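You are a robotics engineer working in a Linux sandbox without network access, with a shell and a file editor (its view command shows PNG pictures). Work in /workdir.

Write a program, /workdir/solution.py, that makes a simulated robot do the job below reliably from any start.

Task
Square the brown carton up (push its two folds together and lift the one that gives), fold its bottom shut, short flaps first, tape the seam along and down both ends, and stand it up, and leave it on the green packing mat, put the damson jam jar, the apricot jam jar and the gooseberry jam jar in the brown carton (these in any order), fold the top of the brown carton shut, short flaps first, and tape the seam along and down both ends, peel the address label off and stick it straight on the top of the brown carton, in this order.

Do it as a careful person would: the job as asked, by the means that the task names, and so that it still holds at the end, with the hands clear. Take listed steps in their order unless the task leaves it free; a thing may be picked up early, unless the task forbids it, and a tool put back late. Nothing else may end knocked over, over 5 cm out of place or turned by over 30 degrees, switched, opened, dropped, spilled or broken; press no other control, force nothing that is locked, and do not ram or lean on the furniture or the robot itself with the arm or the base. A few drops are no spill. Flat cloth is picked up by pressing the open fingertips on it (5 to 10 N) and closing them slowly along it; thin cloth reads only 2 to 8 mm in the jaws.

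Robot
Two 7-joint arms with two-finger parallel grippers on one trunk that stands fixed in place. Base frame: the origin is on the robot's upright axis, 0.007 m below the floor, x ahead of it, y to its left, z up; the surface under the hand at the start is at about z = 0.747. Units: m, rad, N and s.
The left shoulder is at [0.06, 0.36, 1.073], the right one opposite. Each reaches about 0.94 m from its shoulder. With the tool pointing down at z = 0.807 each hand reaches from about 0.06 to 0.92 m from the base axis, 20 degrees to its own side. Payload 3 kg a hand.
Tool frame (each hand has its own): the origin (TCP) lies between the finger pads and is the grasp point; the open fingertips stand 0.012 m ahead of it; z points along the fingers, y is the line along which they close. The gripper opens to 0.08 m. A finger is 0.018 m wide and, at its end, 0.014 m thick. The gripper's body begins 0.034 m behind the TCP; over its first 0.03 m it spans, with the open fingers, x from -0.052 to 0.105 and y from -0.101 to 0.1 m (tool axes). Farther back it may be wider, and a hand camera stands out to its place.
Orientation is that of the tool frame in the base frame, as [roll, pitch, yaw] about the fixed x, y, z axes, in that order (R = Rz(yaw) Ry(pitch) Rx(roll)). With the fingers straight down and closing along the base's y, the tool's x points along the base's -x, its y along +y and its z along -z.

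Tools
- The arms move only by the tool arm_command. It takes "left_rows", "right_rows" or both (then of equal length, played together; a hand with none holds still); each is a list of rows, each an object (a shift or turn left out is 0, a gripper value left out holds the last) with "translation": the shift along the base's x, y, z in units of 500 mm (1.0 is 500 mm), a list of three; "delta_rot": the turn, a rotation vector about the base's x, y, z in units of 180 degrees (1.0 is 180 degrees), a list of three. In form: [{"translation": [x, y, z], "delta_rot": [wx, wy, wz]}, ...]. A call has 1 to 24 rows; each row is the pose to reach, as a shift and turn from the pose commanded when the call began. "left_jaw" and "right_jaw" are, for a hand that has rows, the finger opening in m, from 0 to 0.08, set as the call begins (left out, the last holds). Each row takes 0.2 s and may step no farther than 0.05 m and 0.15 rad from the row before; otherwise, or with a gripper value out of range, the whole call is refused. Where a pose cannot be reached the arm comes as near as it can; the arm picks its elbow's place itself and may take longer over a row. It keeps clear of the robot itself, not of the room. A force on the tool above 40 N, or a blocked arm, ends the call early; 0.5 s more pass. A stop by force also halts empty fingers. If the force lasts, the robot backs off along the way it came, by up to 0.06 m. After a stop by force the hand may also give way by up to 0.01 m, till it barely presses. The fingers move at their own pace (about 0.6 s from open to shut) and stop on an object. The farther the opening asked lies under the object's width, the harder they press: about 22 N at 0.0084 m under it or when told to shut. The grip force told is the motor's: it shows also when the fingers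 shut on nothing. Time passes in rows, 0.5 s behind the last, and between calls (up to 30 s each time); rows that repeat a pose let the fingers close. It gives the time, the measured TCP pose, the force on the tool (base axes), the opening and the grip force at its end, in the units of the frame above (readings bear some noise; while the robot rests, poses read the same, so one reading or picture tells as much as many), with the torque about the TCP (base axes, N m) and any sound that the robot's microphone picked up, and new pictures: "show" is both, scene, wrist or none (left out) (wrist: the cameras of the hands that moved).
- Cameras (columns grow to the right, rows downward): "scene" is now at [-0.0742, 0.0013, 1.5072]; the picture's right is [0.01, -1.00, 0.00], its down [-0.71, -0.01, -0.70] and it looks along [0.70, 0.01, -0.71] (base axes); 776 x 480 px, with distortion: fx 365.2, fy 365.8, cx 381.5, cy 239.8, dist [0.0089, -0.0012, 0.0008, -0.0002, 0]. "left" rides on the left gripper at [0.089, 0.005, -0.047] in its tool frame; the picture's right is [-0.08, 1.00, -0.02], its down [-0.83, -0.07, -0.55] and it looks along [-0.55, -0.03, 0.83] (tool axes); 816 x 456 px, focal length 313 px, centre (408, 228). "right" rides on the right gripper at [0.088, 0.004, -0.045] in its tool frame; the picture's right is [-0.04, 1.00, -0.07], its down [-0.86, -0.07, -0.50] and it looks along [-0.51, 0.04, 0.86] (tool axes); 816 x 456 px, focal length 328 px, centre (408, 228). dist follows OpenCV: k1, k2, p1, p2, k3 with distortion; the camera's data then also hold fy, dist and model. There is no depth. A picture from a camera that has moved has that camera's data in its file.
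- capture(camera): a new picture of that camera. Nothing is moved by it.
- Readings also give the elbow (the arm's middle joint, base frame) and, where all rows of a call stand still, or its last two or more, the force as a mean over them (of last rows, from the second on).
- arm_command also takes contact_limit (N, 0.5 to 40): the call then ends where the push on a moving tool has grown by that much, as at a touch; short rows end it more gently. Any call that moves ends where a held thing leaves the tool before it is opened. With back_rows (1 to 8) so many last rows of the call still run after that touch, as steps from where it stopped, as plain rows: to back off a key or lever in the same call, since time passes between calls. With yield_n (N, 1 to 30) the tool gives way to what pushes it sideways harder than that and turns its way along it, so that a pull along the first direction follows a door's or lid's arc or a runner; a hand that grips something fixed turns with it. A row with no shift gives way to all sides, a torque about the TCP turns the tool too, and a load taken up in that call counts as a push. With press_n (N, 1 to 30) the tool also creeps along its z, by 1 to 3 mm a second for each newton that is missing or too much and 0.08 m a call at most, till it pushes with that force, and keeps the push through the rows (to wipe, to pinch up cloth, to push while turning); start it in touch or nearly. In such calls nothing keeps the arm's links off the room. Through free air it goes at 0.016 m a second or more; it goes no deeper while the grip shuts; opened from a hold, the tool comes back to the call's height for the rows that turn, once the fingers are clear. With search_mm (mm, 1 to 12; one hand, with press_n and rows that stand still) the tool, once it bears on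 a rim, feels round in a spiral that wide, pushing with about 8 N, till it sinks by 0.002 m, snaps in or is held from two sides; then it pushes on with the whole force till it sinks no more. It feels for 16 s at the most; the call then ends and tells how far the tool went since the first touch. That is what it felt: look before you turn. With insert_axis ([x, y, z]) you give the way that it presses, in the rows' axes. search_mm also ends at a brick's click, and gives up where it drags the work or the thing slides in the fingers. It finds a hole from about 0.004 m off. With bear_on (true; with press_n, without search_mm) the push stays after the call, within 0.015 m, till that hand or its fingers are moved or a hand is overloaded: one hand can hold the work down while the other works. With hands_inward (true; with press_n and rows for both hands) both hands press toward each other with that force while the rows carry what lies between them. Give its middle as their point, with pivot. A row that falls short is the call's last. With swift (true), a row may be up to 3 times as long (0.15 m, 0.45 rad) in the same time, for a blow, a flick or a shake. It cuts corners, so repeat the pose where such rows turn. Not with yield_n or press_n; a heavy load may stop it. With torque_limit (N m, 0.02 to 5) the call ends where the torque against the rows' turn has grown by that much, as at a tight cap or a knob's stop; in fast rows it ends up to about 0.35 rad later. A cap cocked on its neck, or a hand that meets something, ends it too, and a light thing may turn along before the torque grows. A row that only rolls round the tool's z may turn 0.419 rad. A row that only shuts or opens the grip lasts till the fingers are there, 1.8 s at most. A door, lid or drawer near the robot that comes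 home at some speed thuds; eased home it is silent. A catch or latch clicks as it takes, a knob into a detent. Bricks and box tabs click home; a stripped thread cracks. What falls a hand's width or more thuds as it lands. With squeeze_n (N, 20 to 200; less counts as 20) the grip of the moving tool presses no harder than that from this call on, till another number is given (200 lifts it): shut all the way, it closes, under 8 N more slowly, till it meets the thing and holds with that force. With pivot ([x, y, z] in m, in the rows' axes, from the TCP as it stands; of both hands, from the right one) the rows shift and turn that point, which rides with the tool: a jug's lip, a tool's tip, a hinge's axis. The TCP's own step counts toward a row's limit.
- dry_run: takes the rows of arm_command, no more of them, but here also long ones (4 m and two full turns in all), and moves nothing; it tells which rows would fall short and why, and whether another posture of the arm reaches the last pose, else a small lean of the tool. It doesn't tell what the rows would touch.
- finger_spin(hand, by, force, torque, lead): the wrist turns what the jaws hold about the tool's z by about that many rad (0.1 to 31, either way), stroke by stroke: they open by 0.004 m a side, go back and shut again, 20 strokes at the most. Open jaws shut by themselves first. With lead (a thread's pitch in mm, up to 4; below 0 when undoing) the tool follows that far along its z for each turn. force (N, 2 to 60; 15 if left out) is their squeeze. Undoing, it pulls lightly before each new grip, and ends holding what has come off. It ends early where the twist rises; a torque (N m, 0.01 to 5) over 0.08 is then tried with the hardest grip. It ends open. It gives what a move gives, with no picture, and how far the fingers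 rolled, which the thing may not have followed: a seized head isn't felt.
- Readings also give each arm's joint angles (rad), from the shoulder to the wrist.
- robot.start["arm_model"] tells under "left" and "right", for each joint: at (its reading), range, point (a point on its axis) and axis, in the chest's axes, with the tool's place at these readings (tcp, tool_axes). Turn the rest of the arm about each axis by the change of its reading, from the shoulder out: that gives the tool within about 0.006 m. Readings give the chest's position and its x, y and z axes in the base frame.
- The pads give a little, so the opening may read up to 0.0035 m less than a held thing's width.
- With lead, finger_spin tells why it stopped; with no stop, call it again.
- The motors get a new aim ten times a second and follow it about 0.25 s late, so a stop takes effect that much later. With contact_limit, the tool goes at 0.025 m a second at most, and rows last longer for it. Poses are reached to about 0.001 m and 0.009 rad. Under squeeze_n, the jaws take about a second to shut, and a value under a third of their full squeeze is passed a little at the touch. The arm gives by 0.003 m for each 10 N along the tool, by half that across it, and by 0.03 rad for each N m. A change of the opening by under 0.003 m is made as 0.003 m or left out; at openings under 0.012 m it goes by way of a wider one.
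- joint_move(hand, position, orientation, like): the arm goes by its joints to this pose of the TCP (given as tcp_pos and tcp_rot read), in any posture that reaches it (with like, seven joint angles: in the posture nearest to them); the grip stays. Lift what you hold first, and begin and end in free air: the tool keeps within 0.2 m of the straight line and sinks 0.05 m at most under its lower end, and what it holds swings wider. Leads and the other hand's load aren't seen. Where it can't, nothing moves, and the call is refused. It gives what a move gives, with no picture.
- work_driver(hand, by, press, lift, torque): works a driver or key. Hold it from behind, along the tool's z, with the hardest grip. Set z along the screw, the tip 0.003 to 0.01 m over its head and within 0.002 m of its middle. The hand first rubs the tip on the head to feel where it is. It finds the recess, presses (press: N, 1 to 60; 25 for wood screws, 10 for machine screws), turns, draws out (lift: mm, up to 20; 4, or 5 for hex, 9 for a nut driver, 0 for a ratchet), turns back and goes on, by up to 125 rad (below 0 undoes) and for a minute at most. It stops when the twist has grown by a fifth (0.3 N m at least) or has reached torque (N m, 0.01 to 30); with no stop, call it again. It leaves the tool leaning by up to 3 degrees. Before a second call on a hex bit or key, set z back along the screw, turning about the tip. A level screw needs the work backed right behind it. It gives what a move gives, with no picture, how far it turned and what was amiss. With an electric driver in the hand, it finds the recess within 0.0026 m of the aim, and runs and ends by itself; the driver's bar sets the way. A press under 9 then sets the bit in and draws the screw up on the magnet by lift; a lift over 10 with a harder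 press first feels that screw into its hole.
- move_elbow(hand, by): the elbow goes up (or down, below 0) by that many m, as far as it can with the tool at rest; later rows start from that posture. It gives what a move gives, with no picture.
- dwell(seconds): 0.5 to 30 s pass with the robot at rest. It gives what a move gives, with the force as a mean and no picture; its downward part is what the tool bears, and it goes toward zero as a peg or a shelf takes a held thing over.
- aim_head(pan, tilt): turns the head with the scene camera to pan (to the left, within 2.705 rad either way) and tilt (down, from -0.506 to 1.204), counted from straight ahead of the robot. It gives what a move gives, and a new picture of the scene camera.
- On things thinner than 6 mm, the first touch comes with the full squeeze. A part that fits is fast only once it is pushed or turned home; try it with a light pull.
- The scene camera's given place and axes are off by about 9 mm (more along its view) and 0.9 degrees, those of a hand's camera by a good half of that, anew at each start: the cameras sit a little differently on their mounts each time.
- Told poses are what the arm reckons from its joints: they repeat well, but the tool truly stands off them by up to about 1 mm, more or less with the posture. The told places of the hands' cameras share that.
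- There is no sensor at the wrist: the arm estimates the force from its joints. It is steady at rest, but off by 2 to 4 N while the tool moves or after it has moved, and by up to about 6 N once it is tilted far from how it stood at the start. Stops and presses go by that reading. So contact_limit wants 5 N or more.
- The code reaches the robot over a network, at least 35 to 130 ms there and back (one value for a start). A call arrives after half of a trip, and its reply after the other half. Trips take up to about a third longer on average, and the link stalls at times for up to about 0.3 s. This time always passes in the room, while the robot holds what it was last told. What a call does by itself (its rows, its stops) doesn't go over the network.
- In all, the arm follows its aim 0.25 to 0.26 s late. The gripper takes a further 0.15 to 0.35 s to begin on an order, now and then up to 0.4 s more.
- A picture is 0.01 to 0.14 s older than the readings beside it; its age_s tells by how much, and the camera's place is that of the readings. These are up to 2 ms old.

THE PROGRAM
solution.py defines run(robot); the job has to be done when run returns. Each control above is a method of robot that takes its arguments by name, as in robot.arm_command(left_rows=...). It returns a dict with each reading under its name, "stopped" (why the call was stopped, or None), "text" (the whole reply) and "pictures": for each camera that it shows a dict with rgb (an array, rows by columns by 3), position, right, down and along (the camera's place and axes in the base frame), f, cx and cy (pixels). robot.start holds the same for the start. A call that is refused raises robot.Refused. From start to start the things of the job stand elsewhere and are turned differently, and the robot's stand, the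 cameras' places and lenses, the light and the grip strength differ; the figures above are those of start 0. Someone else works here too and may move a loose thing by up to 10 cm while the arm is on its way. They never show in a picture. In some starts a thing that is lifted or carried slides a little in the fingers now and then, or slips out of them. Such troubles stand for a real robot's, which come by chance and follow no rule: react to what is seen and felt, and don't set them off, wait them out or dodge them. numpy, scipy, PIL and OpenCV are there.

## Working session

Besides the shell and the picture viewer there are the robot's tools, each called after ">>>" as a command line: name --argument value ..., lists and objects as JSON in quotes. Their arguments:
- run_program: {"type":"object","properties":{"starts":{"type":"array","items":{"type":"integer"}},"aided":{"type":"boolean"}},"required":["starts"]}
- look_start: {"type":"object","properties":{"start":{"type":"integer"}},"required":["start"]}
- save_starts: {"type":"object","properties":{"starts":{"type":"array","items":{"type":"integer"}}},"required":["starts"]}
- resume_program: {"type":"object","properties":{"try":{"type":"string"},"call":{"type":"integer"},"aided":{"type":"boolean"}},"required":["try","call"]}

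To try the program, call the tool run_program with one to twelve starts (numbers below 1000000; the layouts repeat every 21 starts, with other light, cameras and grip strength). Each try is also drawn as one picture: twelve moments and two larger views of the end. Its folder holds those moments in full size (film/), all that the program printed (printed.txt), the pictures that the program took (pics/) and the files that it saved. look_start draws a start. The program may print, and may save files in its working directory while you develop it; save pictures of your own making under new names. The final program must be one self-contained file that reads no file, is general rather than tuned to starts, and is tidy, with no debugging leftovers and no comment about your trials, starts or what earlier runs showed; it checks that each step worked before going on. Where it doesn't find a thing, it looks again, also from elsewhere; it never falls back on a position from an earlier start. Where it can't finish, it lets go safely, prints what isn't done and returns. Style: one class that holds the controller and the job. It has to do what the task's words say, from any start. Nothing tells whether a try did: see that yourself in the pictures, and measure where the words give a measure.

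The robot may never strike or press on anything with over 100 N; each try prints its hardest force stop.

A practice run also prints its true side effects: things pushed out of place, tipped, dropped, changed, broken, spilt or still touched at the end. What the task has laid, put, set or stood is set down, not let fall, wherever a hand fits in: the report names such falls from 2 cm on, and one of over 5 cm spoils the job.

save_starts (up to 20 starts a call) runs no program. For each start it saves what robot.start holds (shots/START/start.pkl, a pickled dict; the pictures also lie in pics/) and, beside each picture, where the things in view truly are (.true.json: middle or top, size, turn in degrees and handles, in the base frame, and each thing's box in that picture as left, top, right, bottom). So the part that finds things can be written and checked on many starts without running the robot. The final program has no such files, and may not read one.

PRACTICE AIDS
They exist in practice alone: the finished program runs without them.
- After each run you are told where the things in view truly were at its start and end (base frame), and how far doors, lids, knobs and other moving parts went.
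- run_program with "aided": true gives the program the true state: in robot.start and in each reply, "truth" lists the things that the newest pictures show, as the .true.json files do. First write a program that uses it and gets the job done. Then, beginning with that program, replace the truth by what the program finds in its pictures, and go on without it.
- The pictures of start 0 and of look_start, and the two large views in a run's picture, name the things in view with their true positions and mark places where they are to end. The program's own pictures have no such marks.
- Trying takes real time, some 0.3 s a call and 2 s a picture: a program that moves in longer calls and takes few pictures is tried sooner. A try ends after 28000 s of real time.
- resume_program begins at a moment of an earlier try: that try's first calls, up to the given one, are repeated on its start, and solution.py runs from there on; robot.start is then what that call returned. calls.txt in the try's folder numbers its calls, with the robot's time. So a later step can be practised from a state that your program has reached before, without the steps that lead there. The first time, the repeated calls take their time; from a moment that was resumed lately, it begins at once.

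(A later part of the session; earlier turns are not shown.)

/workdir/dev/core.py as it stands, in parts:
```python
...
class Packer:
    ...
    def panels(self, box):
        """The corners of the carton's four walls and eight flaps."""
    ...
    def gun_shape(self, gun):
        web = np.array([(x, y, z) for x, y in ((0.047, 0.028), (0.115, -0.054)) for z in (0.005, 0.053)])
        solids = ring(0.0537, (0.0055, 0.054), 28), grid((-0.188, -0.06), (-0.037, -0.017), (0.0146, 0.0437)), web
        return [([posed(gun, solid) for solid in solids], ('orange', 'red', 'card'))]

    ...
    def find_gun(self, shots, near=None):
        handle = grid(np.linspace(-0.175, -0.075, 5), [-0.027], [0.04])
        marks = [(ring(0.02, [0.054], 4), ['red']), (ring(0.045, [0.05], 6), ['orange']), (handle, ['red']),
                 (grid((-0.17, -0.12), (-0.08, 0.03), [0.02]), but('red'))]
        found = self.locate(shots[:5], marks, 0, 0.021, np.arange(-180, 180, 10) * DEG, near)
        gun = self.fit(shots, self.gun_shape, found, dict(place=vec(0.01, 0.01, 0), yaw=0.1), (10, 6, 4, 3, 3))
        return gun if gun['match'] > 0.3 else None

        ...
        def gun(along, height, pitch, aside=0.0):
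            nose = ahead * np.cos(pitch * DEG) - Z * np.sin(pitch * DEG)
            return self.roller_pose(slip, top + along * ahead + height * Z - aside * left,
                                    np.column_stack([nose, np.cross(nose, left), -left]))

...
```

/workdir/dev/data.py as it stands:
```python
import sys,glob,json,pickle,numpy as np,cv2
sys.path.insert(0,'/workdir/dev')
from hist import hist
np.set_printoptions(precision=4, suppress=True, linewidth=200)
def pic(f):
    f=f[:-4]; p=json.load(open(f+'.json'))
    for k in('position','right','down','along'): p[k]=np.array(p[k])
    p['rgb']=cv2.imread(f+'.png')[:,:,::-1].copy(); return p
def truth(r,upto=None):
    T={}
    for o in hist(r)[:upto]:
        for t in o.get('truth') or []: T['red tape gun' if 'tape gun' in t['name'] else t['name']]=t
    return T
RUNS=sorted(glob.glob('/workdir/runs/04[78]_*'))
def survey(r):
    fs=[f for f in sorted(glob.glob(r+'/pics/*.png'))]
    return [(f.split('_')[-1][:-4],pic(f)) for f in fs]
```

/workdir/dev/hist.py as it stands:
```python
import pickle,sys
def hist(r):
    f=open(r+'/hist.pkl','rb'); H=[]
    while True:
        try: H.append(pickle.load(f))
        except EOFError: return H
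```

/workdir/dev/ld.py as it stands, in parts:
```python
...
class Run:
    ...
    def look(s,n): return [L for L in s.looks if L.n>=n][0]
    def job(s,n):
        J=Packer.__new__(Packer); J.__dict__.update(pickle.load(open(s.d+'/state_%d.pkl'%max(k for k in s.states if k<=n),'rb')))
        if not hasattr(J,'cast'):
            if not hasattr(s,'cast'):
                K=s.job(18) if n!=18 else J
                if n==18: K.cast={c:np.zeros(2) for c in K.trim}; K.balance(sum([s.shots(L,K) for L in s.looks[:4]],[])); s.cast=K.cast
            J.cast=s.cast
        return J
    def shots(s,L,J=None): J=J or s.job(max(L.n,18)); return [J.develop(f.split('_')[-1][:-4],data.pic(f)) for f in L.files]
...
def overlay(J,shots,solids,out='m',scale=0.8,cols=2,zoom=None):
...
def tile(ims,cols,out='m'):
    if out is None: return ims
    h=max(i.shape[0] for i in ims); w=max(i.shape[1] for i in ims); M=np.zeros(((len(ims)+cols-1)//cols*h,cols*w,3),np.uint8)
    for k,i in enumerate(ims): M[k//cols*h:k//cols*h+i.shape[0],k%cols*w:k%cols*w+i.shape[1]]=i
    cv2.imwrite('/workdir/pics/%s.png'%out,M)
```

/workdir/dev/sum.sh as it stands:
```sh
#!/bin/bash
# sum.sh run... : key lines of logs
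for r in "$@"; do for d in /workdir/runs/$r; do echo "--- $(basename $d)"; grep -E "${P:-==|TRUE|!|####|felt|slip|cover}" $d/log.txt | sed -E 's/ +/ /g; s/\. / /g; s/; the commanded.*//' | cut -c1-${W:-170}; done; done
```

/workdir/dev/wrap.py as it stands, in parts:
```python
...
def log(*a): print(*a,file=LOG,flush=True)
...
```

>>> run_program --starts '[64,65,66,67,69,70,72,73]' --aided true

```text
start 64: the program ran to its end; ended at 971 s after 615 calls; force stops 0; side effects: none; picture: runs/059_start64/film.png
truly, at the start (base frame, m): green packing mat top [0.766, -0.019, 0.749], turned -96.0 degrees; damson jam jar middle [0.657, -0.217, 0.78], turned -118.0 degrees; brown carton inside top [0.701, 0.096, 0.823], turned -101.0 degrees; apricot jam jar middle [0.74, -0.243, 0.78], turned -144.0 degrees; gooseberry jam jar middle [0.887, -0.251, 0.78], turned 4.0 degrees; address label middle [0.75, 0.294, 0.824], turned -79.0 degrees; brown carton right bottom flap middle [0.631, -0.063, 0.753], turned to -0.0 degrees (shut 90.0, open 0.0); brown carton left bottom flap middle [0.67, 0.133, 0.757], turned to 0.0 degrees (shut 90.0, open 0.0); brown carton back bottom flap middle [0.633, -0.032, 0.76], turned to 0.0 degrees (shut 90.0, open 0.0); brown carton right wall middle [0.709, -0.079, 0.753], turned to 2.0 degrees (shut 90.0, open 0.0); brown carton front bottom flap middle [0.66, 0.105, 0.751], turned to 0.0 degrees (shut 90.0, open 0.0); brown carton back wall middle [0.715, -0.049, 0.76], turned to 178.0 degrees (shut 90.0, open 0.0); label feeder middle [0.789, 0.301, 0.787], turned -79.0 degrees; brown carton right top flap middle [0.787, -0.094, 0.753], turned to -0.0 degrees (shut 90.0, open 0.0); brown carton left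 wall middle [0.748, 0.118, 0.757], turned to 2.0 degrees (shut 90.0, open 0.0); brown carton back top flap middle [0.797, -0.066, 0.76], turned to 0.0 degrees (shut 90.0, open 0.0)
truly, at the end (base frame, m): brown carton middle [0.705, -0.043, 0.799], turned 0.0 degrees; green packing mat top [0.766, -0.019, 0.749], turned -96.0 degrees; address label middle [0.707, -0.081, 0.849], turned -89.0 degrees; brown carton back top flap middle [0.705, -0.151, 0.847], turned to 90.2 degrees (shut 90.0, open 0.0); brown carton front top flap middle [0.705, -0.078, 0.847], turned to 90.2 degrees (shut 90.0, open 0.0); brown carton back wall middle [0.705, -0.186, 0.799], turned to 90.0 degrees (shut 90.0, open 0.0); brown carton left top flap middle [0.639, -0.115, 0.843], turned to 89.9 degrees (shut 90.0, open 0.0); red tape gun middle [0.787, -0.434, 0.778], turned -38.0 degrees; brown carton right top flap middle [0.771, -0.114, 0.843], turned to 89.9 degrees (shut 90.0, open 0.0); label feeder middle [0.788, 0.301, 0.787], turned -79.0 degrees; brown carton left wall middle [0.603, -0.115, 0.799], turned to 90.0 degrees (shut 90.0, open 0.0); brown carton right wall middle [0.807, -0.115, 0.799], turned to 90.0 degrees (shut 90.0, open 0.0)
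truly, parts that move: brown carton right bottom flap turns from 90 (shut) to 0 (open) degrees: -0 at the start, -0 to 151.9 on the way, 89.8 at the end; brown carton left bottom flap turns from 90 (shut) to 0 (open) degrees: 0 at the start, 0 to 149.7 on the way, 89.8 at the end; brown carton back bottom flap turns from 90 (shut) to 0 (open) degrees: 0 at the start, -0.3 to 90.5 on the way, 90.1 at the end; brown carton right wall turns from 90 (shut) to 0 (open) degrees: 2 at the start, 2 to 135 on the way, 90 at the end; brown carton front bottom flap turns from 90 (shut) to 0 (open) degrees: 0 at the start, 0 to 90.5 on the way, 90.1 at the end; brown carton back wall turns from 90 (shut) to 0 (open) degrees: 178 at the start, 45 to 178 on the way, 90 at the end; brown carton right top flap turns from 90 (shut) to 0 (open) degrees: -0 at the start, -0.4 to 90 on the way, 89.9 at the end; brown carton left wall turns from 90 (shut) to 0 (open) degrees: 2 at the start, 2 to 135 on the way, 90 at the end
The carton is packed, taped and labelled.

start 65: the program ran to its end; ended at 252 s after 176 calls; force stops 0; side effects: none; picture: runs/059_start65/film.png
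truly, at the start (base frame, m): brown carton middle [0.718, -0.063, 0.746], turned -87.0 degrees; green packing mat top [0.755, -0.143, 0.745], turned -95.0 degrees; damson jam jar middle [0.612, -0.372, 0.777], turned 48.0 degrees; brown carton inside top [0.676, -0.065, 0.818], turned -87.0 degrees; apricot jam jar middle [0.726, -0.4, 0.777], turned -106.0 degrees; gooseberry jam jar middle [0.841, -0.422, 0.777], turned 93.0 degrees; address label middle [0.702, 0.202, 0.82], turned -94.0 degrees; label feeder middle [0.741, 0.199, 0.782], turned -94.0 degrees; brown carton left bottom flap middle [0.637, -0.036, 0.753], turned to 0.0 degrees (shut 90.0, open 0.0); brown carton left wall middle [0.716, -0.033, 0.753], turned to 2.0 degrees (shut 90.0, open 0.0); brown carton front bottom flap middle [0.634, -0.067, 0.746], turned to 0.0 degrees (shut 90.0, open 0.0); brown carton right bottom flap middle [0.646, -0.236, 0.749], turned to -0.0 degrees (shut 90.0, open 0.0); brown carton back bottom flap middle [0.64, -0.206, 0.755], turned to 0.0 degrees (shut 90.0, open 0.0); brown carton back wall middle [0.724, -0.203, 0.755], turned to 178.0 degrees (shut 90.0, open 0.0); brown carton left top flap middle [0.796, -0.029, 0.753], turned to 0.0 degrees (shut 90.0, open 0.0); red tape gun middle [0.751, -0.549, 0.774], turned -5.0 degrees
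truly, at the end (base frame, m): brown carton middle [0.677, -0.156, 0.746], turned -90.0 degrees; damson jam jar middle [0.551, -0.742, 0.777], turned 48.0 degrees; apricot jam jar middle [0.632, -0.75, 0.777], turned -106.0 degrees; gooseberry jam jar middle [0.554, -0.663, 0.777], turned 93.0 degrees; address label middle [0.702, 0.202, 0.82], turned -94.0 degrees; brown carton left wall middle [0.677, -0.053, 0.818], turned to 91.5 degrees (shut 90.0, open 0.0); brown carton right wall middle [0.677, -0.256, 0.818], turned to 91.5 degrees (shut 90.0, open 0.0); brown carton back wall middle [0.677, -0.153, 0.89], turned to 88.5 degrees (shut 90.0, open 0.0); brown carton left bottom flap middle [0.597, -0.053, 0.818], turned to 0.0 degrees (shut 90.0, open 0.0); brown carton right bottom flap middle [0.597, -0.256, 0.818], turned to -0.0 degrees (shut 90.0, open 0.0); brown carton back bottom flap middle [0.593, -0.153, 0.89], turned to 0.0 degrees (shut 90.0, open 0.0); brown carton left top flap middle [0.756, -0.053, 0.818], turned to 0.0 degrees (shut 90.0, open 0.0); brown carton right top flap middle [0.756, -0.256, 0.818], turned to -0.0 degrees (shut 90.0, open 0.0); brown carton back top flap middle [0.76, -0.153, 0.89], turned to 0.0 degrees (shut 90.0, open 0.0); label feeder middle [0.741, 0.199, 0.782], turned -94.0 degrees; red tape gun middle [0.751, -0.549, 0.774], turned -5.0 degrees
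truly, parts that move: brown carton left bottom flap turns from 90 (shut) to 0 (open) degrees: 0 at the start, 0 to 0 on the way, 0 at the end; brown carton left wall turns from 90 (shut) to 0 (open) degrees: 2 at the start, 2 to 135 on the way, 91.5 at the end; brown carton front bottom flap turns from 90 (shut) to 0 (open) degrees: 0 at the start, 0 to 0.1 on the way, 0.1 at the end; brown carton right bottom flap turns from 90 (shut) to 0 (open) degrees: -0 at the start, -0 to -0 on the way, -0 at the end; brown carton back bottom flap turns from 90 (shut) to 0 (open) degrees: 0 at the start, 0 to 0 on the way, 0 at the end; brown carton back wall turns from 90 (shut) to 0 (open) degrees: 178 at the start, 45 to 178 on the way, 88.5 at the end; brown carton left top flap turns from 90 (shut) to 0 (open) degrees: 0 at the start, 0 to 0 on the way, 0 at the end; brown carton back top flap turns from 90 (shut) to 0 (open) degrees: 0 at the start, 0 to 0 on the way, 0 at the end
Not done (the carton will not stand on its top flaps): fold its bottom shut, tape its bottom, stand it on the mat, put the jars in, fold its top shut, tape its top, stick the label on

start 66: the program ran to its end; ended at 1086 s after 670 calls; force stops 2, the hardest at 40 N; side effects: none; picture: runs/059_start66/film.png
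truly, at the start (base frame, m): brown carton middle [0.7, 0.054, 0.751], turned -83.0 degrees; green packing mat top [0.711, -0.038, 0.75], turned -93.0 degrees; damson jam jar middle [0.569, -0.276, 0.78], turned -53.0 degrees; brown carton inside top [0.658, 0.049, 0.823], turned -83.0 degrees; apricot jam jar middle [0.543, -0.134, 0.78], turned 35.0 degrees; gooseberry jam jar middle [0.703, -0.264, 0.78], turned 76.0 degrees; address label middle [0.668, 0.257, 0.825], turned -91.0 degrees; label feeder middle [0.707, 0.257, 0.787], turned -91.0 degrees; brown carton right bottom flap middle [0.643, -0.125, 0.754], turned to -0.0 degrees (shut 90.0, open 0.0); brown carton back bottom flap middle [0.635, -0.095, 0.76], turned to 0.0 degrees (shut 90.0, open 0.0); brown carton left bottom flap middle [0.617, 0.074, 0.758], turned to 0.0 degrees (shut 90.0, open 0.0); brown carton left wall middle [0.696, 0.084, 0.758], turned to 2.0 degrees (shut 90.0, open 0.0); brown carton front bottom flap middle [0.617, 0.043, 0.751], turned to 0.0 degrees (shut 90.0, open 0.0); brown carton left top flap middle [0.776, 0.094, 0.758], turned to 0.0 degrees (shut 90.0, open 0.0); brown carton back wall middle [0.718, -0.085, 0.76], turned to 178.0 degrees (shut 90.0, open 0.0); brown carton front top flap middle [0.783, 0.065, 0.751], turned to 0.0 degrees (shut 90.0, open 0.0)
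truly, at the end (base frame, m): brown carton middle [0.688, -0.003, 0.8], turned -1.0 degrees; address label middle [0.69, -0.04, 0.85], turned -91.0 degrees; brown carton front top flap middle [0.687, -0.038, 0.848], turned to 90.2 degrees (shut 90.0, open 0.0); brown carton back top flap middle [0.686, -0.111, 0.848], turned to 90.2 degrees (shut 90.0, open 0.0); brown carton right top flap middle [0.753, -0.076, 0.844], turned to 89.9 degrees (shut 90.0, open 0.0); brown carton left top flap middle [0.621, -0.073, 0.844], turned to 89.9 degrees (shut 90.0, open 0.0); brown carton right wall middle [0.789, -0.076, 0.8], turned to 89.9 degrees (shut 90.0, open 0.0); brown carton left wall middle [0.585, -0.073, 0.8], turned to 89.9 degrees (shut 90.0, open 0.0); brown carton back wall middle [0.685, -0.146, 0.8], turned to 90.1 degrees (shut 90.0, open 0.0); leaflet middle [0.985, -0.037, 0.882], turned -103.0 degrees; red tape gun middle [0.741, -0.444, 0.779], turned 50.0 degrees; label feeder middle [0.707, 0.257, 0.787], turned -91.0 degrees
truly, parts that move: brown carton right bottom flap turns from 90 (shut) to 0 (open) degrees: -0 at the start, -0 to 152.1 on the way, 89.7 at the end; brown carton back bottom flap turns from 90 (shut) to 0 (open) degrees: 0 at the start, -0.5 to 90.5 on the way, 90 at the end; brown carton left bottom flap turns from 90 (shut) to 0 (open) degrees: 0 at the start, 0 to 150.2 on the way, 89.7 at the end; brown carton left wall turns from 90 (shut) to 0 (open) degrees: 2 at the start, 2 to 135 on the way, 89.9 at the end; brown carton front bottom flap turns from 90 (shut) to 0 (open) degrees: 0 at the start, 0 to 90.5 on the way, 90 at the end; brown carton left top flap turns from 90 (shut) to 0 (open) degrees: 0 at the start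, -105.3 to 90.1 on the way, 89.9 at the end; brown carton back wall turns from 90 (shut) to 0 (open) degrees: 178 at the start, 45 to 178 on the way, 90.1 at the end; brown carton front top flap turns from 90 (shut) to 0 (open) degrees: 0 at the start, -102.9 to 90.3 on the way, 90.2 at the end
Not done (stopped in row 7 (left hand): the force on the tool passed its limit at 40 N (the readings are from after the stop); the commanded pose is now the measured one): stick the label on

start 67: the program ran to its end; ended at 967 s after 581 calls; force stops 1, the hardest at 40 N; side effects: none; picture: runs/059_start67/film.png
truly, at the start (base frame, m): brown carton middle [0.727, 0.041, 0.745], turned -90.0 degrees; green packing mat top [0.737, -0.029, 0.743], turned -90.0 degrees; damson jam jar middle [0.593, -0.264, 0.776], turned 98.0 degrees; brown carton inside top [0.685, 0.041, 0.817], turned -90.0 degrees; apricot jam jar middle [0.867, -0.238, 0.776], turned 166.0 degrees; gooseberry jam jar middle [0.765, -0.251, 0.776], turned -151.0 degrees; address label middle [0.668, 0.266, 0.818], turned -90.0 degrees; brown carton right bottom flap middle [0.647, -0.129, 0.747], turned to -0.0 degrees (shut 90.0, open 0.0); label feeder middle [0.707, 0.266, 0.781], turned -90.0 degrees; brown carton back bottom flap middle [0.644, -0.099, 0.754], turned to 0.0 degrees (shut 90.0, open 0.0); red tape gun middle [0.786, -0.381, 0.772], turned -49.0 degrees; brown carton right wall middle [0.727, -0.129, 0.747], turned to 2.0 degrees (shut 90.0, open 0.0); brown carton left bottom flap middle [0.647, 0.071, 0.751], turned to 0.0 degrees (shut 90.0, open 0.0); brown carton back wall middle [0.727, -0.099, 0.754], turned to 178.0 degrees (shut 90.0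, open 0.0); brown carton front bottom flap middle [0.643, 0.041, 0.745], turned to 0.0 degrees (shut 90.0, open 0.0); brown carton left wall middle [0.727, 0.071, 0.751], turned to 2.0 degrees (shut 90.0, open 0.0)
truly, at the end (base frame, m): brown carton middle [0.717, -0.006, 0.793], turned -6.0 degrees; green packing mat top [0.737, -0.029, 0.743], turned -90.0 degrees; address label middle [0.715, -0.044, 0.843], turned -96.0 degrees; brown carton back top flap middle [0.705, -0.113, 0.841], turned to 90.2 degrees (shut 90.0, open 0.0); brown carton front top flap middle [0.713, -0.041, 0.841], turned to 90.3 degrees (shut 90.0, open 0.0); label feeder middle [0.707, 0.266, 0.781], turned -90.0 degrees; brown carton back wall middle [0.701, -0.149, 0.793], turned to 90.3 degrees (shut 90.0, open 0.0); red tape gun middle [0.786, -0.378, 0.772], turned -48.0 degrees; brown carton left top flap middle [0.643, -0.07, 0.838], turned to 89.9 degrees (shut 90.0, open 0.0); brown carton right top flap middle [0.775, -0.085, 0.838], turned to 89.9 degrees (shut 90.0, open 0.0); brown carton left wall middle [0.608, -0.066, 0.793], turned to 89.7 degrees (shut 90.0, open 0.0); brown carton right wall middle [0.81, -0.089, 0.793], turned to 89.7 degrees (shut 90.0, open 0.0)
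truly, parts that move: brown carton right bottom flap turns from 90 (shut) to 0 (open) degrees: -0 at the start, -0 to 150.7 on the way, 89.7 at the end; brown carton back bottom flap turns from 90 (shut) to 0 (open) degrees: 0 at the start, -0.1 to 90.4 on the way, 90 at the end; brown carton right wall turns from 90 (shut) to 0 (open) degrees: 2 at the start, 2 to 135 on the way, 89.7 at the end; brown carton left bottom flap turns from 90 (shut) to 0 (open) degrees: 0 at the start, 0 to 149.3 on the way, 89.7 at the end; brown carton back wall turns from 90 (shut) to 0 (open) degrees: 178 at the start, 45 to 178 on the way, 90.3 at the end; brown carton front bottom flap turns from 90 (shut) to 0 (open) degrees: 0 at the start, 0 to 90.4 on the way, 90 at the end; brown carton left wall turns from 90 (shut) to 0 (open) degrees: 2 at the start, 2 to 135 on the way, 89.7 at the end; brown carton right top flap turns from 90 (shut) to 0 (open) degrees: -0 at the start, -0.4 to 90 on the way, 89.9 at the end
The carton is packed, taped and labelled.

start 69: the program ran to its end; ended at 952 s after 620 calls; force stops 1, the hardest at 43 N; side effects: the hand isn't clear of jam label; picture: runs/059_start69/film.png
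truly, at the start (base frame, m): brown carton middle [0.746, -0.003, 0.743], turned -95.0 degrees; green packing mat top [0.725, -0.038, 0.741], turned -91.0 degrees; damson jam jar middle [0.557, -0.114, 0.772], turned 89.0 degrees; brown carton inside top [0.704, 0.001, 0.814], turned -95.0 degrees; apricot jam jar middle [0.664, -0.269, 0.772], turned -26.0 degrees; gooseberry jam jar middle [0.908, -0.211, 0.772], turned -105.0 degrees; address label middle [0.698, 0.215, 0.816], turned -95.0 degrees; brown carton back bottom flap middle [0.651, -0.135, 0.752], turned to 0.0 degrees (shut 90.0, open 0.0); label feeder middle [0.737, 0.211, 0.778], turned -95.0 degrees; brown carton back wall middle [0.734, -0.142, 0.752], turned to 178.0 degrees (shut 90.0, open 0.0); brown carton left bottom flap middle [0.669, 0.034, 0.749], turned to 0.0 degrees (shut 90.0, open 0.0); brown carton front bottom flap middle [0.662, 0.004, 0.743], turned to 0.0 degrees (shut 90.0, open 0.0); brown carton left wall middle [0.748, 0.027, 0.749], turned to 2.0 degrees (shut 90.0, open 0.0); brown carton back top flap middle [0.818, -0.149, 0.752], turned to 0.0 degrees (shut 90.0, open 0.0); red tape gun middle [0.815, -0.411, 0.77], turned 39.0 degrees; brown carton left top flap middle [0.828, 0.02, 0.749], turned to 0.0 degrees (shut 90.0, open 0.0)
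truly, at the end (base frame, m): brown carton middle [0.683, -0.002, 0.791], turned -2.0 degrees; address label middle [0.52, 0.313, 1.142], turned -90.0 degrees; brown carton back top flap middle [0.678, -0.11, 0.839], turned to 90.3 degrees (shut 90.0, open 0.0); brown carton left top flap middle [0.613, -0.071, 0.835], turned to 89.9 degrees (shut 90.0, open 0.0); brown carton back wall middle [0.677, -0.146, 0.791], turned to 90.1 degrees (shut 90.0, open 0.0)
truly, parts that move: brown carton back bottom flap turns from 90 (shut) to 0 (open) degrees: 0 at the start, -0.3 to 90.5 on the way, 90 at the end; brown carton back wall turns from 90 (shut) to 0 (open) degrees: 178 at the start, 45 to 178 on the way, 90.1 at the end; brown carton left bottom flap turns from 90 (shut) to 0 (open) degrees: 0 at the start, 0 to 155.9 on the way, 89.8 at the end; brown carton front bottom flap turns from 90 (shut) to 0 (open) degrees: 0 at the start, 0 to 90.6 on the way, 90 at the end; brown carton left wall turns from 90 (shut) to 0 (open) degrees: 2 at the start, 2 to 135 on the way, 89.9 at the end; brown carton back top flap turns from 90 (shut) to 0 (open) degrees: 0 at the start, -103.8 to 90.3 on the way, 90.3 at the end; brown carton left top flap turns from 90 (shut) to 0 (open) degrees: 0 at the start, -105.2 to 90.1 on the way, 89.9 at the end; brown carton right bottom flap turns from 90 (shut) to 0 (open) degrees: -0 at the start, -0 to 147.9 on the way, 89.7 at the end
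Not done (the label is not to be found): stick the label on

start 70: the program ran to its end; ended at 1001 s after 619 calls; force stops 0; side effects: none; picture: runs/059_start70/film.png
truly, at the start (base frame, m): brown carton middle [0.674, 0.083, 0.748], turned -81.0 degrees; green packing mat top [0.766, 0.024, 0.746], turned -91.0 degrees; damson jam jar middle [0.598, -0.223, 0.777], turned -85.0 degrees; brown carton inside top [0.632, 0.077, 0.82], turned -81.0 degrees; apricot jam jar middle [0.692, -0.227, 0.777], turned -139.0 degrees; gooseberry jam jar middle [0.855, -0.209, 0.777], turned 2.0 degrees; address label middle [0.81, 0.343, 0.821], turned -81.0 degrees; brown carton left bottom flap middle [0.59, 0.101, 0.754], turned to 0.0 degrees (shut 90.0, open 0.0); brown carton right bottom flap middle [0.62, -0.097, 0.75], turned to -0.0 degrees (shut 90.0, open 0.0); brown carton left wall middle [0.669, 0.113, 0.754], turned to 2.0 degrees (shut 90.0, open 0.0); brown carton front bottom flap middle [0.591, 0.07, 0.748], turned to 0.0 degrees (shut 90.0, open 0.0); brown carton back bottom flap middle [0.612, -0.068, 0.757], turned to 0.0 degrees (shut 90.0, open 0.0); brown carton right wall middle [0.699, -0.085, 0.75], turned to 2.0 degrees (shut 90.0, open 0.0); brown carton back wall middle [0.695, -0.055, 0.757], turned to 178.0 degrees (shut 90.0, open 0.0); red tape gun middle [0.886, -0.352, 0.775], turned 56.0 degrees; brown carton left top flap middle [0.748, 0.125, 0.754], turned to 0.0 degrees (shut 90.0, open 0.0)
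truly, at the end (base frame, m): brown carton middle [0.717, -0.004, 0.796], turned -1.0 degrees; green packing mat top [0.766, 0.024, 0.746], turned -91.0 degrees; address label middle [0.72, -0.04, 0.846], turned -91.0 degrees; brown carton front top flap middle [0.716, -0.039, 0.844], turned to 90.3 degrees (shut 90.0, open 0.0); brown carton back top flap middle [0.715, -0.112, 0.844], turned to 90.2 degrees (shut 90.0, open 0.0); brown carton back wall middle [0.715, -0.147, 0.796], turned to 90.4 degrees (shut 90.0, open 0.0); brown carton left top flap middle [0.65, -0.074, 0.84], turned to 89.9 degrees (shut 90.0, open 0.0); brown carton right top flap middle [0.782, -0.077, 0.84], turned to 89.9 degrees (shut 90.0, open 0.0); red tape gun middle [0.884, -0.354, 0.775], turned 58.0 degrees; brown carton left wall middle [0.614, -0.073, 0.796], turned to 89.6 degrees (shut 90.0, open 0.0); label feeder middle [0.849, 0.349, 0.784], turned -81.0 degrees; brown carton right wall middle [0.818, -0.078, 0.796], turned to 89.6 degrees (shut 90.0, open 0.0)
truly, parts that move: brown carton left bottom flap turns from 90 (shut) to 0 (open) degrees: 0 at the start, 0 to 152.5 on the way, 89.7 at the end; brown carton right bottom flap turns from 90 (shut) to 0 (open) degrees: -0 at the start, -0 to 149.7 on the way, 89.7 at the end; brown carton left wall turns from 90 (shut) to 0 (open) degrees: 2 at the start, 2 to 135 on the way, 89.6 at the end; brown carton front bottom flap turns from 90 (shut) to 0 (open) degrees: 0 at the start, 0 to 90.5 on the way, 90.1 at the end; brown carton back bottom flap turns from 90 (shut) to 0 (open) degrees: 0 at the start, -0.2 to 90.5 on the way, 90 at the end; brown carton right wall turns from 90 (shut) to 0 (open) degrees: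 2 at the start, 2 to 135 on the way, 89.6 at the end; brown carton back wall turns from 90 (shut) to 0 (open) degrees: 178 at the start, 45 to 178 on the way, 90.4 at the end; brown carton left top flap turns from 90 (shut) to 0 (open) degrees: 0 at the start, -105.8 to 90 on the way, 89.9 at the end
The carton is packed, taped and labelled.

start 72: the program ran to its end; ended at 686 s after 458 calls; force stops 0; side effects: none; picture: runs/059_start72/film.png
truly, at the start (base frame, m): brown carton middle [0.683, -0.007, 0.74], turned -84.0 degrees; green packing mat top [0.713, -0.11, 0.738], turned -94.0 degrees; damson jam jar middle [0.549, -0.326, 0.77], turned -116.0 degrees; brown carton inside top [0.641, -0.011, 0.812], turned -84.0 degrees; apricot jam jar middle [0.641, -0.34, 0.77], turned -97.0 degrees; gooseberry jam jar middle [0.726, -0.353, 0.77], turned 58.0 degrees; address label middle [0.719, 0.229, 0.814], turned -131.0 degrees; brown carton right bottom flap middle [0.622, -0.184, 0.743], turned to -0.0 degrees (shut 90.0, open 0.0); brown carton left bottom flap middle [0.6, 0.015, 0.747], turned to 0.0 degrees (shut 90.0, open 0.0); brown carton back bottom flap middle [0.614, -0.155, 0.749], turned to 0.0 degrees (shut 90.0, open 0.0); brown carton front bottom flap middle [0.6, -0.016, 0.74], turned to 0.0 degrees (shut 90.0, open 0.0); red tape gun middle [0.715, -0.501, 0.767], turned 58.0 degrees; brown carton back wall middle [0.698, -0.146, 0.749], turned to 178.0 degrees (shut 90.0, open 0.0); brown carton left wall middle [0.68, 0.023, 0.747], turned to 2.0 degrees (shut 90.0, open 0.0); brown carton back top flap middle [0.781, -0.137, 0.749], turned to 0.0 degrees (shut 90.0, open 0.0); label feeder middle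 [0.748, 0.203, 0.776], turned -131.0 degrees
truly, at the end (base frame, m): brown carton middle [0.673, -0.028, 0.788], turned -2.0 degrees; damson jam jar middle [0.616, -0.078, 0.777], turned -81.0 degrees; apricot jam jar middle [0.672, -0.119, 0.773], turned -68.0 degrees; gooseberry jam jar middle [0.678, -0.723, 0.77], turned 58.0 degrees; address label middle [0.719, 0.229, 0.814], turned -131.0 degrees; brown carton back top flap middle [0.669, -0.203, 0.854], turned to -59.9 degrees (shut 90.0, open 0.0); brown carton left top flap middle [0.539, -0.096, 0.85], turned to -60.6 degrees (shut 90.0, open 0.0); brown carton back wall middle [0.67, -0.172, 0.788], turned to 91.0 degrees (shut 90.0, open 0.0); brown carton right top flap middle [0.773, -0.104, 0.868], turned to -0.2 degrees (shut 90.0, open 0.0)
truly, parts that move: brown carton right bottom flap turns from 90 (shut) to 0 (open) degrees: -0 at the start, -0 to 152 on the way, 90 at the end; brown carton left bottom flap turns from 90 (shut) to 0 (open) degrees: 0 at the start, 0 to 149.5 on the way, 89.9 at the end; brown carton back bottom flap turns from 90 (shut) to 0 (open) degrees: 0 at the start, -0.2 to 90.4 on the way, 90.2 at the end; brown carton front bottom flap turns from 90 (shut) to 0 (open) degrees: 0 at the start, 0 to 90.4 on the way, 90.3 at the end; brown carton back wall turns from 90 (shut) to 0 (open) degrees: 178 at the start, 45 to 178 on the way, 91 at the end; brown carton left wall turns from 90 (shut) to 0 (open) degrees: 2 at the start, 2 to 135 on the way, 89 at the end; brown carton back top flap turns from 90 (shut) to 0 (open) degrees: 0 at the start, -103.6 to 3.4 on the way, -59.9 at the end; brown carton right wall turns from 90 (shut) to 0 (open) degrees: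 2 at the start, 2 to 135 on the way, 89 at the end
Not done (the gooseberry jar is not to be found): put the jars in, fold its top shut, tape its top, stick the label on

start 73: the program ran to its end; ended at 1031 s after 657 calls; force stops 0; side effects: none; picture: runs/059_start73/film.png
truly, at the start (base frame, m): brown carton middle [0.697, -0.089, 0.743], turned -69.0 degrees; green packing mat top [0.73, -0.18, 0.741], turned -96.0 degrees; damson jam jar middle [0.579, -0.387, 0.774], turned -114.0 degrees; brown carton inside top [0.658, -0.104, 0.814], turned -69.0 degrees; apricot jam jar middle [0.553, -0.307, 0.774], turned 146.0 degrees; gooseberry jam jar middle [0.783, -0.447, 0.774], turned 98.0 degrees; address label middle [0.755, 0.119, 0.816], turned -104.0 degrees; label feeder middle [0.793, 0.11, 0.778], turned -104.0 degrees; brown carton left wall middle [0.686, -0.061, 0.749], turned to 2.0 degrees (shut 90.0, open 0.0); brown carton left top flap middle [0.761, -0.032, 0.749], turned to 0.0 degrees (shut 90.0, open 0.0); brown carton left bottom flap middle [0.611, -0.089, 0.749], turned to 0.0 degrees (shut 90.0, open 0.0); brown carton front top flap middle [0.775, -0.059, 0.743], turned to 0.0 degrees (shut 90.0, open 0.0); brown carton front bottom flap middle [0.619, -0.119, 0.743], turned to 0.0 degrees (shut 90.0, open 0.0); brown carton back bottom flap middle [0.669, -0.25, 0.752], turned to 0.0 degrees (shut 90.0, open 0.0); brown carton right bottom flap middle [0.683, -0.276, 0.745], turned to -0.0 degrees (shut 90.0, open 0.0); red tape gun middle [0.723, -0.586, 0.77], turned 36.0 degrees
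truly, at the end (base frame, m): brown carton middle [0.69, -0.111, 0.791], turned -4.0 degrees; address label middle [0.692, -0.149, 0.841], turned -94.0 degrees; brown carton back top flap middle [0.684, -0.219, 0.839], turned to 90.2 degrees (shut 90.0, open 0.0); brown carton front top flap middle [0.687, -0.147, 0.839], turned to 90.2 degrees (shut 90.0, open 0.0); label feeder middle [0.793, 0.11, 0.778], turned -104.0 degrees; brown carton back wall middle [0.681, -0.255, 0.791], turned to 91.2 degrees (shut 90.0, open 0.0); brown carton left top flap middle [0.619, -0.178, 0.835], turned to 89.9 degrees (shut 90.0, open 0.0); brown carton right top flap middle [0.751, -0.189, 0.835], turned to 89.9 degrees (shut 90.0, open 0.0); red tape gun middle [0.725, -0.587, 0.77], turned 38.0 degrees; brown carton left wall middle [0.584, -0.175, 0.791], turned to 88.8 degrees (shut 90.0, open 0.0); brown carton right wall middle [0.787, -0.191, 0.791], turned to 88.8 degrees (shut 90.0, open 0.0)
truly, parts that move: brown carton left wall turns from 90 (shut) to 0 (open) degrees: 2 at the start, 2 to 135 on the way, 88.8 at the end; brown carton left top flap turns from 90 (shut) to 0 (open) degrees: 0 at the start, -103.4 to 90.2 on the way, 89.9 at the end; brown carton left bottom flap turns from 90 (shut) to 0 (open) degrees: 0 at the start, 0 to 152 on the way, 89.7 at the end; brown carton front top flap turns from 90 (shut) to 0 (open) degrees: 0 at the start, -101.6 to 90.3 on the way, 90.2 at the end; brown carton front bottom flap turns from 90 (shut) to 0 (open) degrees: 0 at the start, 0 to 90.4 on the way, 90.1 at the end; brown carton back bottom flap turns from 90 (shut) to 0 (open) degrees: 0 at the start, -0.3 to 90.4 on the way, 90 at the end; brown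 carton right bottom flap turns from 90 (shut) to 0 (open) degrees: -0 at the start, -0 to 149.7 on the way, 89.7 at the end; brown carton back wall turns from 90 (shut) to 0 (open) degrees: 178 at the start, 45 to 178 on the way, 91.2 at the end
The carton is packed, taped and labelled.
```

```bash
cd /workdir/dev; P='!|#### [FE]|cover ends F|cover 0' W=230 ./sum.sh '059*'
```

```text
--- 059_start64
615 #### END t971 cpu 50
--- 059_start65
129 !! SNAG the carton has moved
145 !! SNAG the carton has moved
161 !! SNAG the carton has moved
#### FAILED File "solution.py", line 985, in shut_bottom
176 #### END t252 cpu 19
--- 059_start66
435 t695 crease_top<act:1242 L[ 0.664 -0.026 0.867] F[-2 1 6] w0.0800 ! stopped in row 2 (left hand): the force on the tool passed its limit at 40 N (the readings are from after the stop)
435 !! SNAG stopped in row 2 (left hand): the force on the tool passed its limit at 40 N (the readings are from after the stop)
 cover ends False
666 t1079 stick_label:1312 L[ 0.689 -0.035 0.864] F[0 0 1] w0.0101 ! stopped in row 7 (left hand): the force on the tool passed its limit at 40 N (the readings are from after the stop)
#### FAILED ({hand: poses}, **options)
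670 #### END t1086 cpu 47
--- 059_start67
426 t689 crease_top<act:1242 L[ 0.684 -0.041 0.86 ] F[0 3 7] w0.0799 ! stopped in row 2 (left hand): the force on the tool passed its limit at 40 N (the readings are from after the stop)
426 !! SNAG stopped in row 2 (left hand): the force on the tool passed its limit at 40 N (the readings are from after the stop)
581 #### END t966 cpu 47
--- 059_start69
197 t300 take_gun<act:1044 R[ 0.789 -0.444 0.8 ] F[1 0 6] w0.0499 ! stopped in row 6 (right hand): the force on the tool passed its limit at 43 N (the readings are from after the stop)
197 !! SNAG stopped in row 6 (right hand): the force on the tool passed its limit at 43 N (the readings are from after the stop)
#### FAILED ^^^^^^^^^
620 #### END t952 cpu 50
--- 059_start70
619 #### END t1000 cpu 51
--- 059_start72
#### FAILED ift_jar(kind, JAR)
458 #### END t686 cpu 44
--- 059_start73
 cover ends False
657 #### END t1031 cpu 50
```

```bash
cd /workdir/dev && export OMP_NUM_THREADS=1; cat > lg.sh <<'EOF'
#!/bin/bash
# lg.sh RUN from to
awk -v a=$2 -v b=$3 '{ if ($1 ~ /^[0-9]+$/) n=$1; if (n>=a && n<=b) print }' /workdir/runs/$1*/log.txt | sed -E 's/ +/ /g; s/\. / /g; s/\(the readings.*//; s/; the commanded.*//' | cut -c1-${W:-140}
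EOF
chmod +x lg.sh; ./lg.sh 059_start66 432 437; ./lg.sh 059_start66 660 667; echo; ./lg.sh 059_start69 190 210; ./lg.sh 059_start69 555 590;  python3 - <<'EOF'
from ld import *
R=Run('059_start65'); L=R.look(128); J=R.job(L.n); sh=R.shots(L,J); print(L.n,L.who)
ims=overlay(J,sh,J.panels(J.box),scale=0.55,out=None)
R=Run('059_start69'); L=R.look(193); J=R.job(L.n); sh=R.shots(L,J); g=J.find_gun(sh,J.gun['place'])
ims+=overlay(J,sh[:1],J.gun_shape(g)[0][0],scale=0.55,out=None)
L=[L for L in R.looks if L.who=='inspect'][-1];J=R.job(L.n); sh=R.shots(L,J)
ims+=overlay(J,sh[1:2],[],scale=0.55,out=None)
R=Run('059_start72'); L=[L for L in R.looks if L.who=='home_in'][-1];J=R.job(L.n); sh=R.shots(L,J)
ims+=overlay(J,sh[:1],[],scale=0.55,out=None)
PAL=np.array([(90,130,180),(60,140,40),(150,120,70),(255,255,255),(0,0,255),(0,140,255),(200,0,160),(0,255,120),(0,0,0),(50,50,50)],np.uint8)
ims.append(cv2.resize(PAL[sh[0].kind],None,fx=.55,fy=.55))
tile(ims,3)
EOF
```

```text
432 t686 crease_top<act:1240 L[ 0.543 -0.022 0.919] F[ 0 -1 -1] w0.0800 
433 t688 crease_top<act:1241 L[0.665 0.102 0.874] F[ 0 -1 1] w0.0800 
434 t694 crease_top<act:1242 L[ 0.665 -0.023 0.873] F[-1 0 9] w0.0800 
435 t695 crease_top<act:1242 L[ 0.664 -0.026 0.867] F[-2 1 6] w0.0800 ! stopped in row 2 (left hand): the force on the tool passed its limit
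435 !! SNAG stopped in row 2 (left hand): the force on the tool passed its limit at 40 N 
436 t696 grip<let_go:198 L[ 0.664 -0.026 0.867] F[-2 1 6] w0.0800 
437 t698 let_go<shut_top:274 L[ 0.664 -0.019 1.027] F[ 0 0 -1] w0.0800 
660 t1073 inspect<inspect:678 L[0.666 0.166 1.09 ] F[-1 -2 -1] w0.0800 R[ 0.667 -0.314 1.09 ] F[ 0 2 -1] w0.0800 
661 t1074 wait<look:206 L[0.666 0.166 1.09 ] F[-1 -2 -1] w0.0800 R[ 0.667 -0.314 1.09 ] F[ 0 2 -1] w0.0800 
664 == inspect upright [ 0.686 -0.074 0.8 ] yaw -1.0 ang 89.9 [88 90 88 90 90 90 90 90.] match 0.80
 TRUE err [-1 0.8 0.3] rpy [ 0.2 0 178.9] ang 89.9 [90 nan nan nan 90 90 90 90.]
665 t1078 stick_label:1310 L[ 0.689 -0.035 0.892] F[-1 -1 0] w0.0000 
666 t1079 stick_label:1312 L[ 0.689 -0.035 0.864] F[0 0 1] w0.0101 ! stopped in row 7 (left hand): the force on the tool passed its limit at
#### FAILED ({hand: poses}, **options)
 ~~~~~~~~~~^^^^^^^^^^^^^^^^^^^^^^^^^^
 File "solution.py", line 167, in glide
 self.order(self.robot.arm_command, {hand: path[:first + 24][-1] for hand, path in paths.items()}, options)
 ~~~~~~~~~~^^^^^^^^^^^^^^^^^^^^^^^^^^^^^^^^^^^^^^^^^^^^^^^^^^^^^^^^^^^^^^^^^^^^^^^^^^^^^^^^^^^^^^^^^^^^^^^^
 File "solution.py", line 182, in order
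 raise InterruptedError(self.reply['stopped'])
InterruptedError: stopped in row 7 (left hand): the force on the tool passed its limit at 40 N 

667 t1080 grip<let_go:198 L[ 0.689 -0.035 0.865] F[0 0 1] w0.0239 

190 == inspect inverted [ 0.677 -0.074 0.86 ] yaw 1.7 ang 89.3 [53 94 54 86 0 1 0 1.] match 0.82
 TRUE err [-0.1 -1.3 0.5] rpy [0 0 1.7] ang 89.4 [53 94 53 89 1 nan 0 nan]
190 #### STEP 3 tape its bottom
191 t293 swing<hover:254 R[ 0.763 -0.479 0.93 ] F[-1 -1 0] w0.0800 
192 t294 hover<home_in:1040 R[ 0.777 -0.467 0.87 ] F[-1 0 0] w0.0800 
193 t295 wait<look:206 L[0.657 0.167 1.081] F[ 0 -2 1] w0.0800 R[ 0.776 -0.467 0.87 ] F[-1 0 0] w0.0800 
 homed tape gun [ 0.835 -0.38 0.741] 29.0 0.44 [([0.815, -0.411, 0.77], 39.0)]
196 t297 take_gun<act:1043 R[ 0.778 -0.442 0.801] F[-1 0 5] w0.0499 
197 t300 take_gun<act:1044 R[ 0.789 -0.444 0.8 ] F[1 0 6] w0.0499 ! stopped in row 6 (right hand): the force on the tool passed its limit at
197 !! SNAG stopped in row 6 (right hand): the force on the tool passed its limit at 43 N 
198 t300 grip<let_go:198 L[0.657 0.167 1.081] F[-1 0 2] w0.0800 
199 t301 let_go<tape:274 L[0.657 0.173 1.1 ] F[0 0 2] w0.0800 
200 t302 grip<let_go:198 R[ 0.789 -0.443 0.799] F[ 0 0 -1] w0.0640 
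201 t306 let_go<tape:274 R[ 0.782 -0.445 1.02 ] F[ 0 -2 0] w0.0640 
202 t307 swing<hover:254 R[ 0.745 -0.461 0.931] F[ 0 -1 0] w0.0640 
203 t308 hover<home_in:1040 R[ 0.76 -0.453 0.871] F[ 0 -1 0] w0.0800 
204 t309 wait<look:206 L[0.657 0.173 1.1 ] F[-1 -1 1] w0.0800 R[ 0.76 -0.453 0.87 ] F[ 0 -2 0] w0.0800 
 homed tape gun [ 0.84 -0.378 0.741] 43.7 0.80 [([0.821, -0.411, 0.77], 44.0)]
207 t312 take_gun<act:1043 R[ 0.801 -0.452 0.8 ] F[ 0 -1 1] w0.0499 
208 t313 take_gun<act:1044 R[ 0.807 -0.446 0.771] F[-1 -2 1] w0.0499 
209 t315 grip<grasp:198 R[ 0.808 -0.446 0.77 ] F[-1 -1 0] w0.0221 
210 t316 take_gun<act:1046 R[ 0.807 -0.446 0.79 ] F[ 0 -1 -6] w0.0221 
555 t877 wait<look:206 L[0.638 0.218 0.904] F[3 1 0] w0.0400 R[ 0.66 -0.315 1.082] F[0 1 0] w0.0800 
558 t878 home_in<home_in:660 L[0.639 0.217 0.963] F[1 0 1] w0.0400 
559 t879 grip<let_go:198 L[0.639 0.217 0.964] F[0 0 1] w0.0540 
560 t880 let_go<home_in:274 L[0.623 0.214 1.021] F[2 2 0] w0.0540 
561 t881 grip<let_go:198 R[ 0.66 -0.315 1.082] F[0 0 0] w0.0800 
562 t882 let_go<home_in:274 R[ 0.659 -0.32 1.101] F[ 1 0 -1] w0.0800 
563 t886 swing<tour:254 L[0.5 0.42 1.1 ] F[0 0 1] w0.0540 
564 t888 swing<tour:254 R[ 0.5 -0.42 1.1 ] F[0 1 0] w0.0800 
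565 t889 wait<look:206 L[0.5 0.42 1.1 ] F[0 0 2] w0.0540 R[ 0.5 -0.42 1.1 ] F[ 0 1 -1] w0.0800 
569 t893 tour<seek:637 L[0.559 0.189 1.03 ] F[-1 1 -1] w0.0800 R[ 0.561 -0.191 1.03 ] F[ 0 0 -1] w0.0800 
570 t894 wait<look:206 L[0.559 0.189 1.03 ] F[ 0 1 -1] w0.0800 R[ 0.561 -0.191 1.03 ] F[ 0 0 -1] w0.0800 
573 t899 tour<seek:637 L[0.68 0.24 1.03] F[-1 0 2] w0.0800 R[ 0.68 -0.239 1.03 ] F[0 0 0] w0.0800 
574 t900 wait<look:206 L[0.68 0.239 1.03 ] F[-1 0 2] w0.0800 R[ 0.68 -0.24 1.03] F[0 0 0] w0.0800 
577 t903 tour<seek:637 L[0.64 0.24 1.08] F[-2 -1 -1] w0.0800 R[ 0.64 -0.24 1.08] F[ 2 0 -1] w0.0800 
578 t904 wait<look:206 L[0.64 0.24 1.08] F[-1 1 -1] w0.0800 R[ 0.64 -0.24 1.08] F[1 0 0] w0.0800 
581 t908 swing<tour:254 L[0.46 0.46 1.14] F[0 0 0] w0.0800 
582 t910 swing<tour:254 R[ 0.459 -0.461 1.14 ] F[1 0 0] w0.0800 
583 t911 wait<look:206 L[0.46 0.46 1.14] F[-1 0 0] w0.0800 R[ 0.46 -0.46 1.14] F[0 0 0] w0.0800 
587 t914 tour<seek:637 L[0.52 0.229 1.07 ] F[0 1 2] w0.0800 R[ 0.52 -0.229 1.07 ] F[ 0 1 -1] w0.0800 
588 t915 wait<look:206 L[0.52 0.23 1.07] F[-2 0 2] w0.0800 R[ 0.52 -0.23 1.071] F[-1 1 -1] w0.0800 
129 check_unmoved
```

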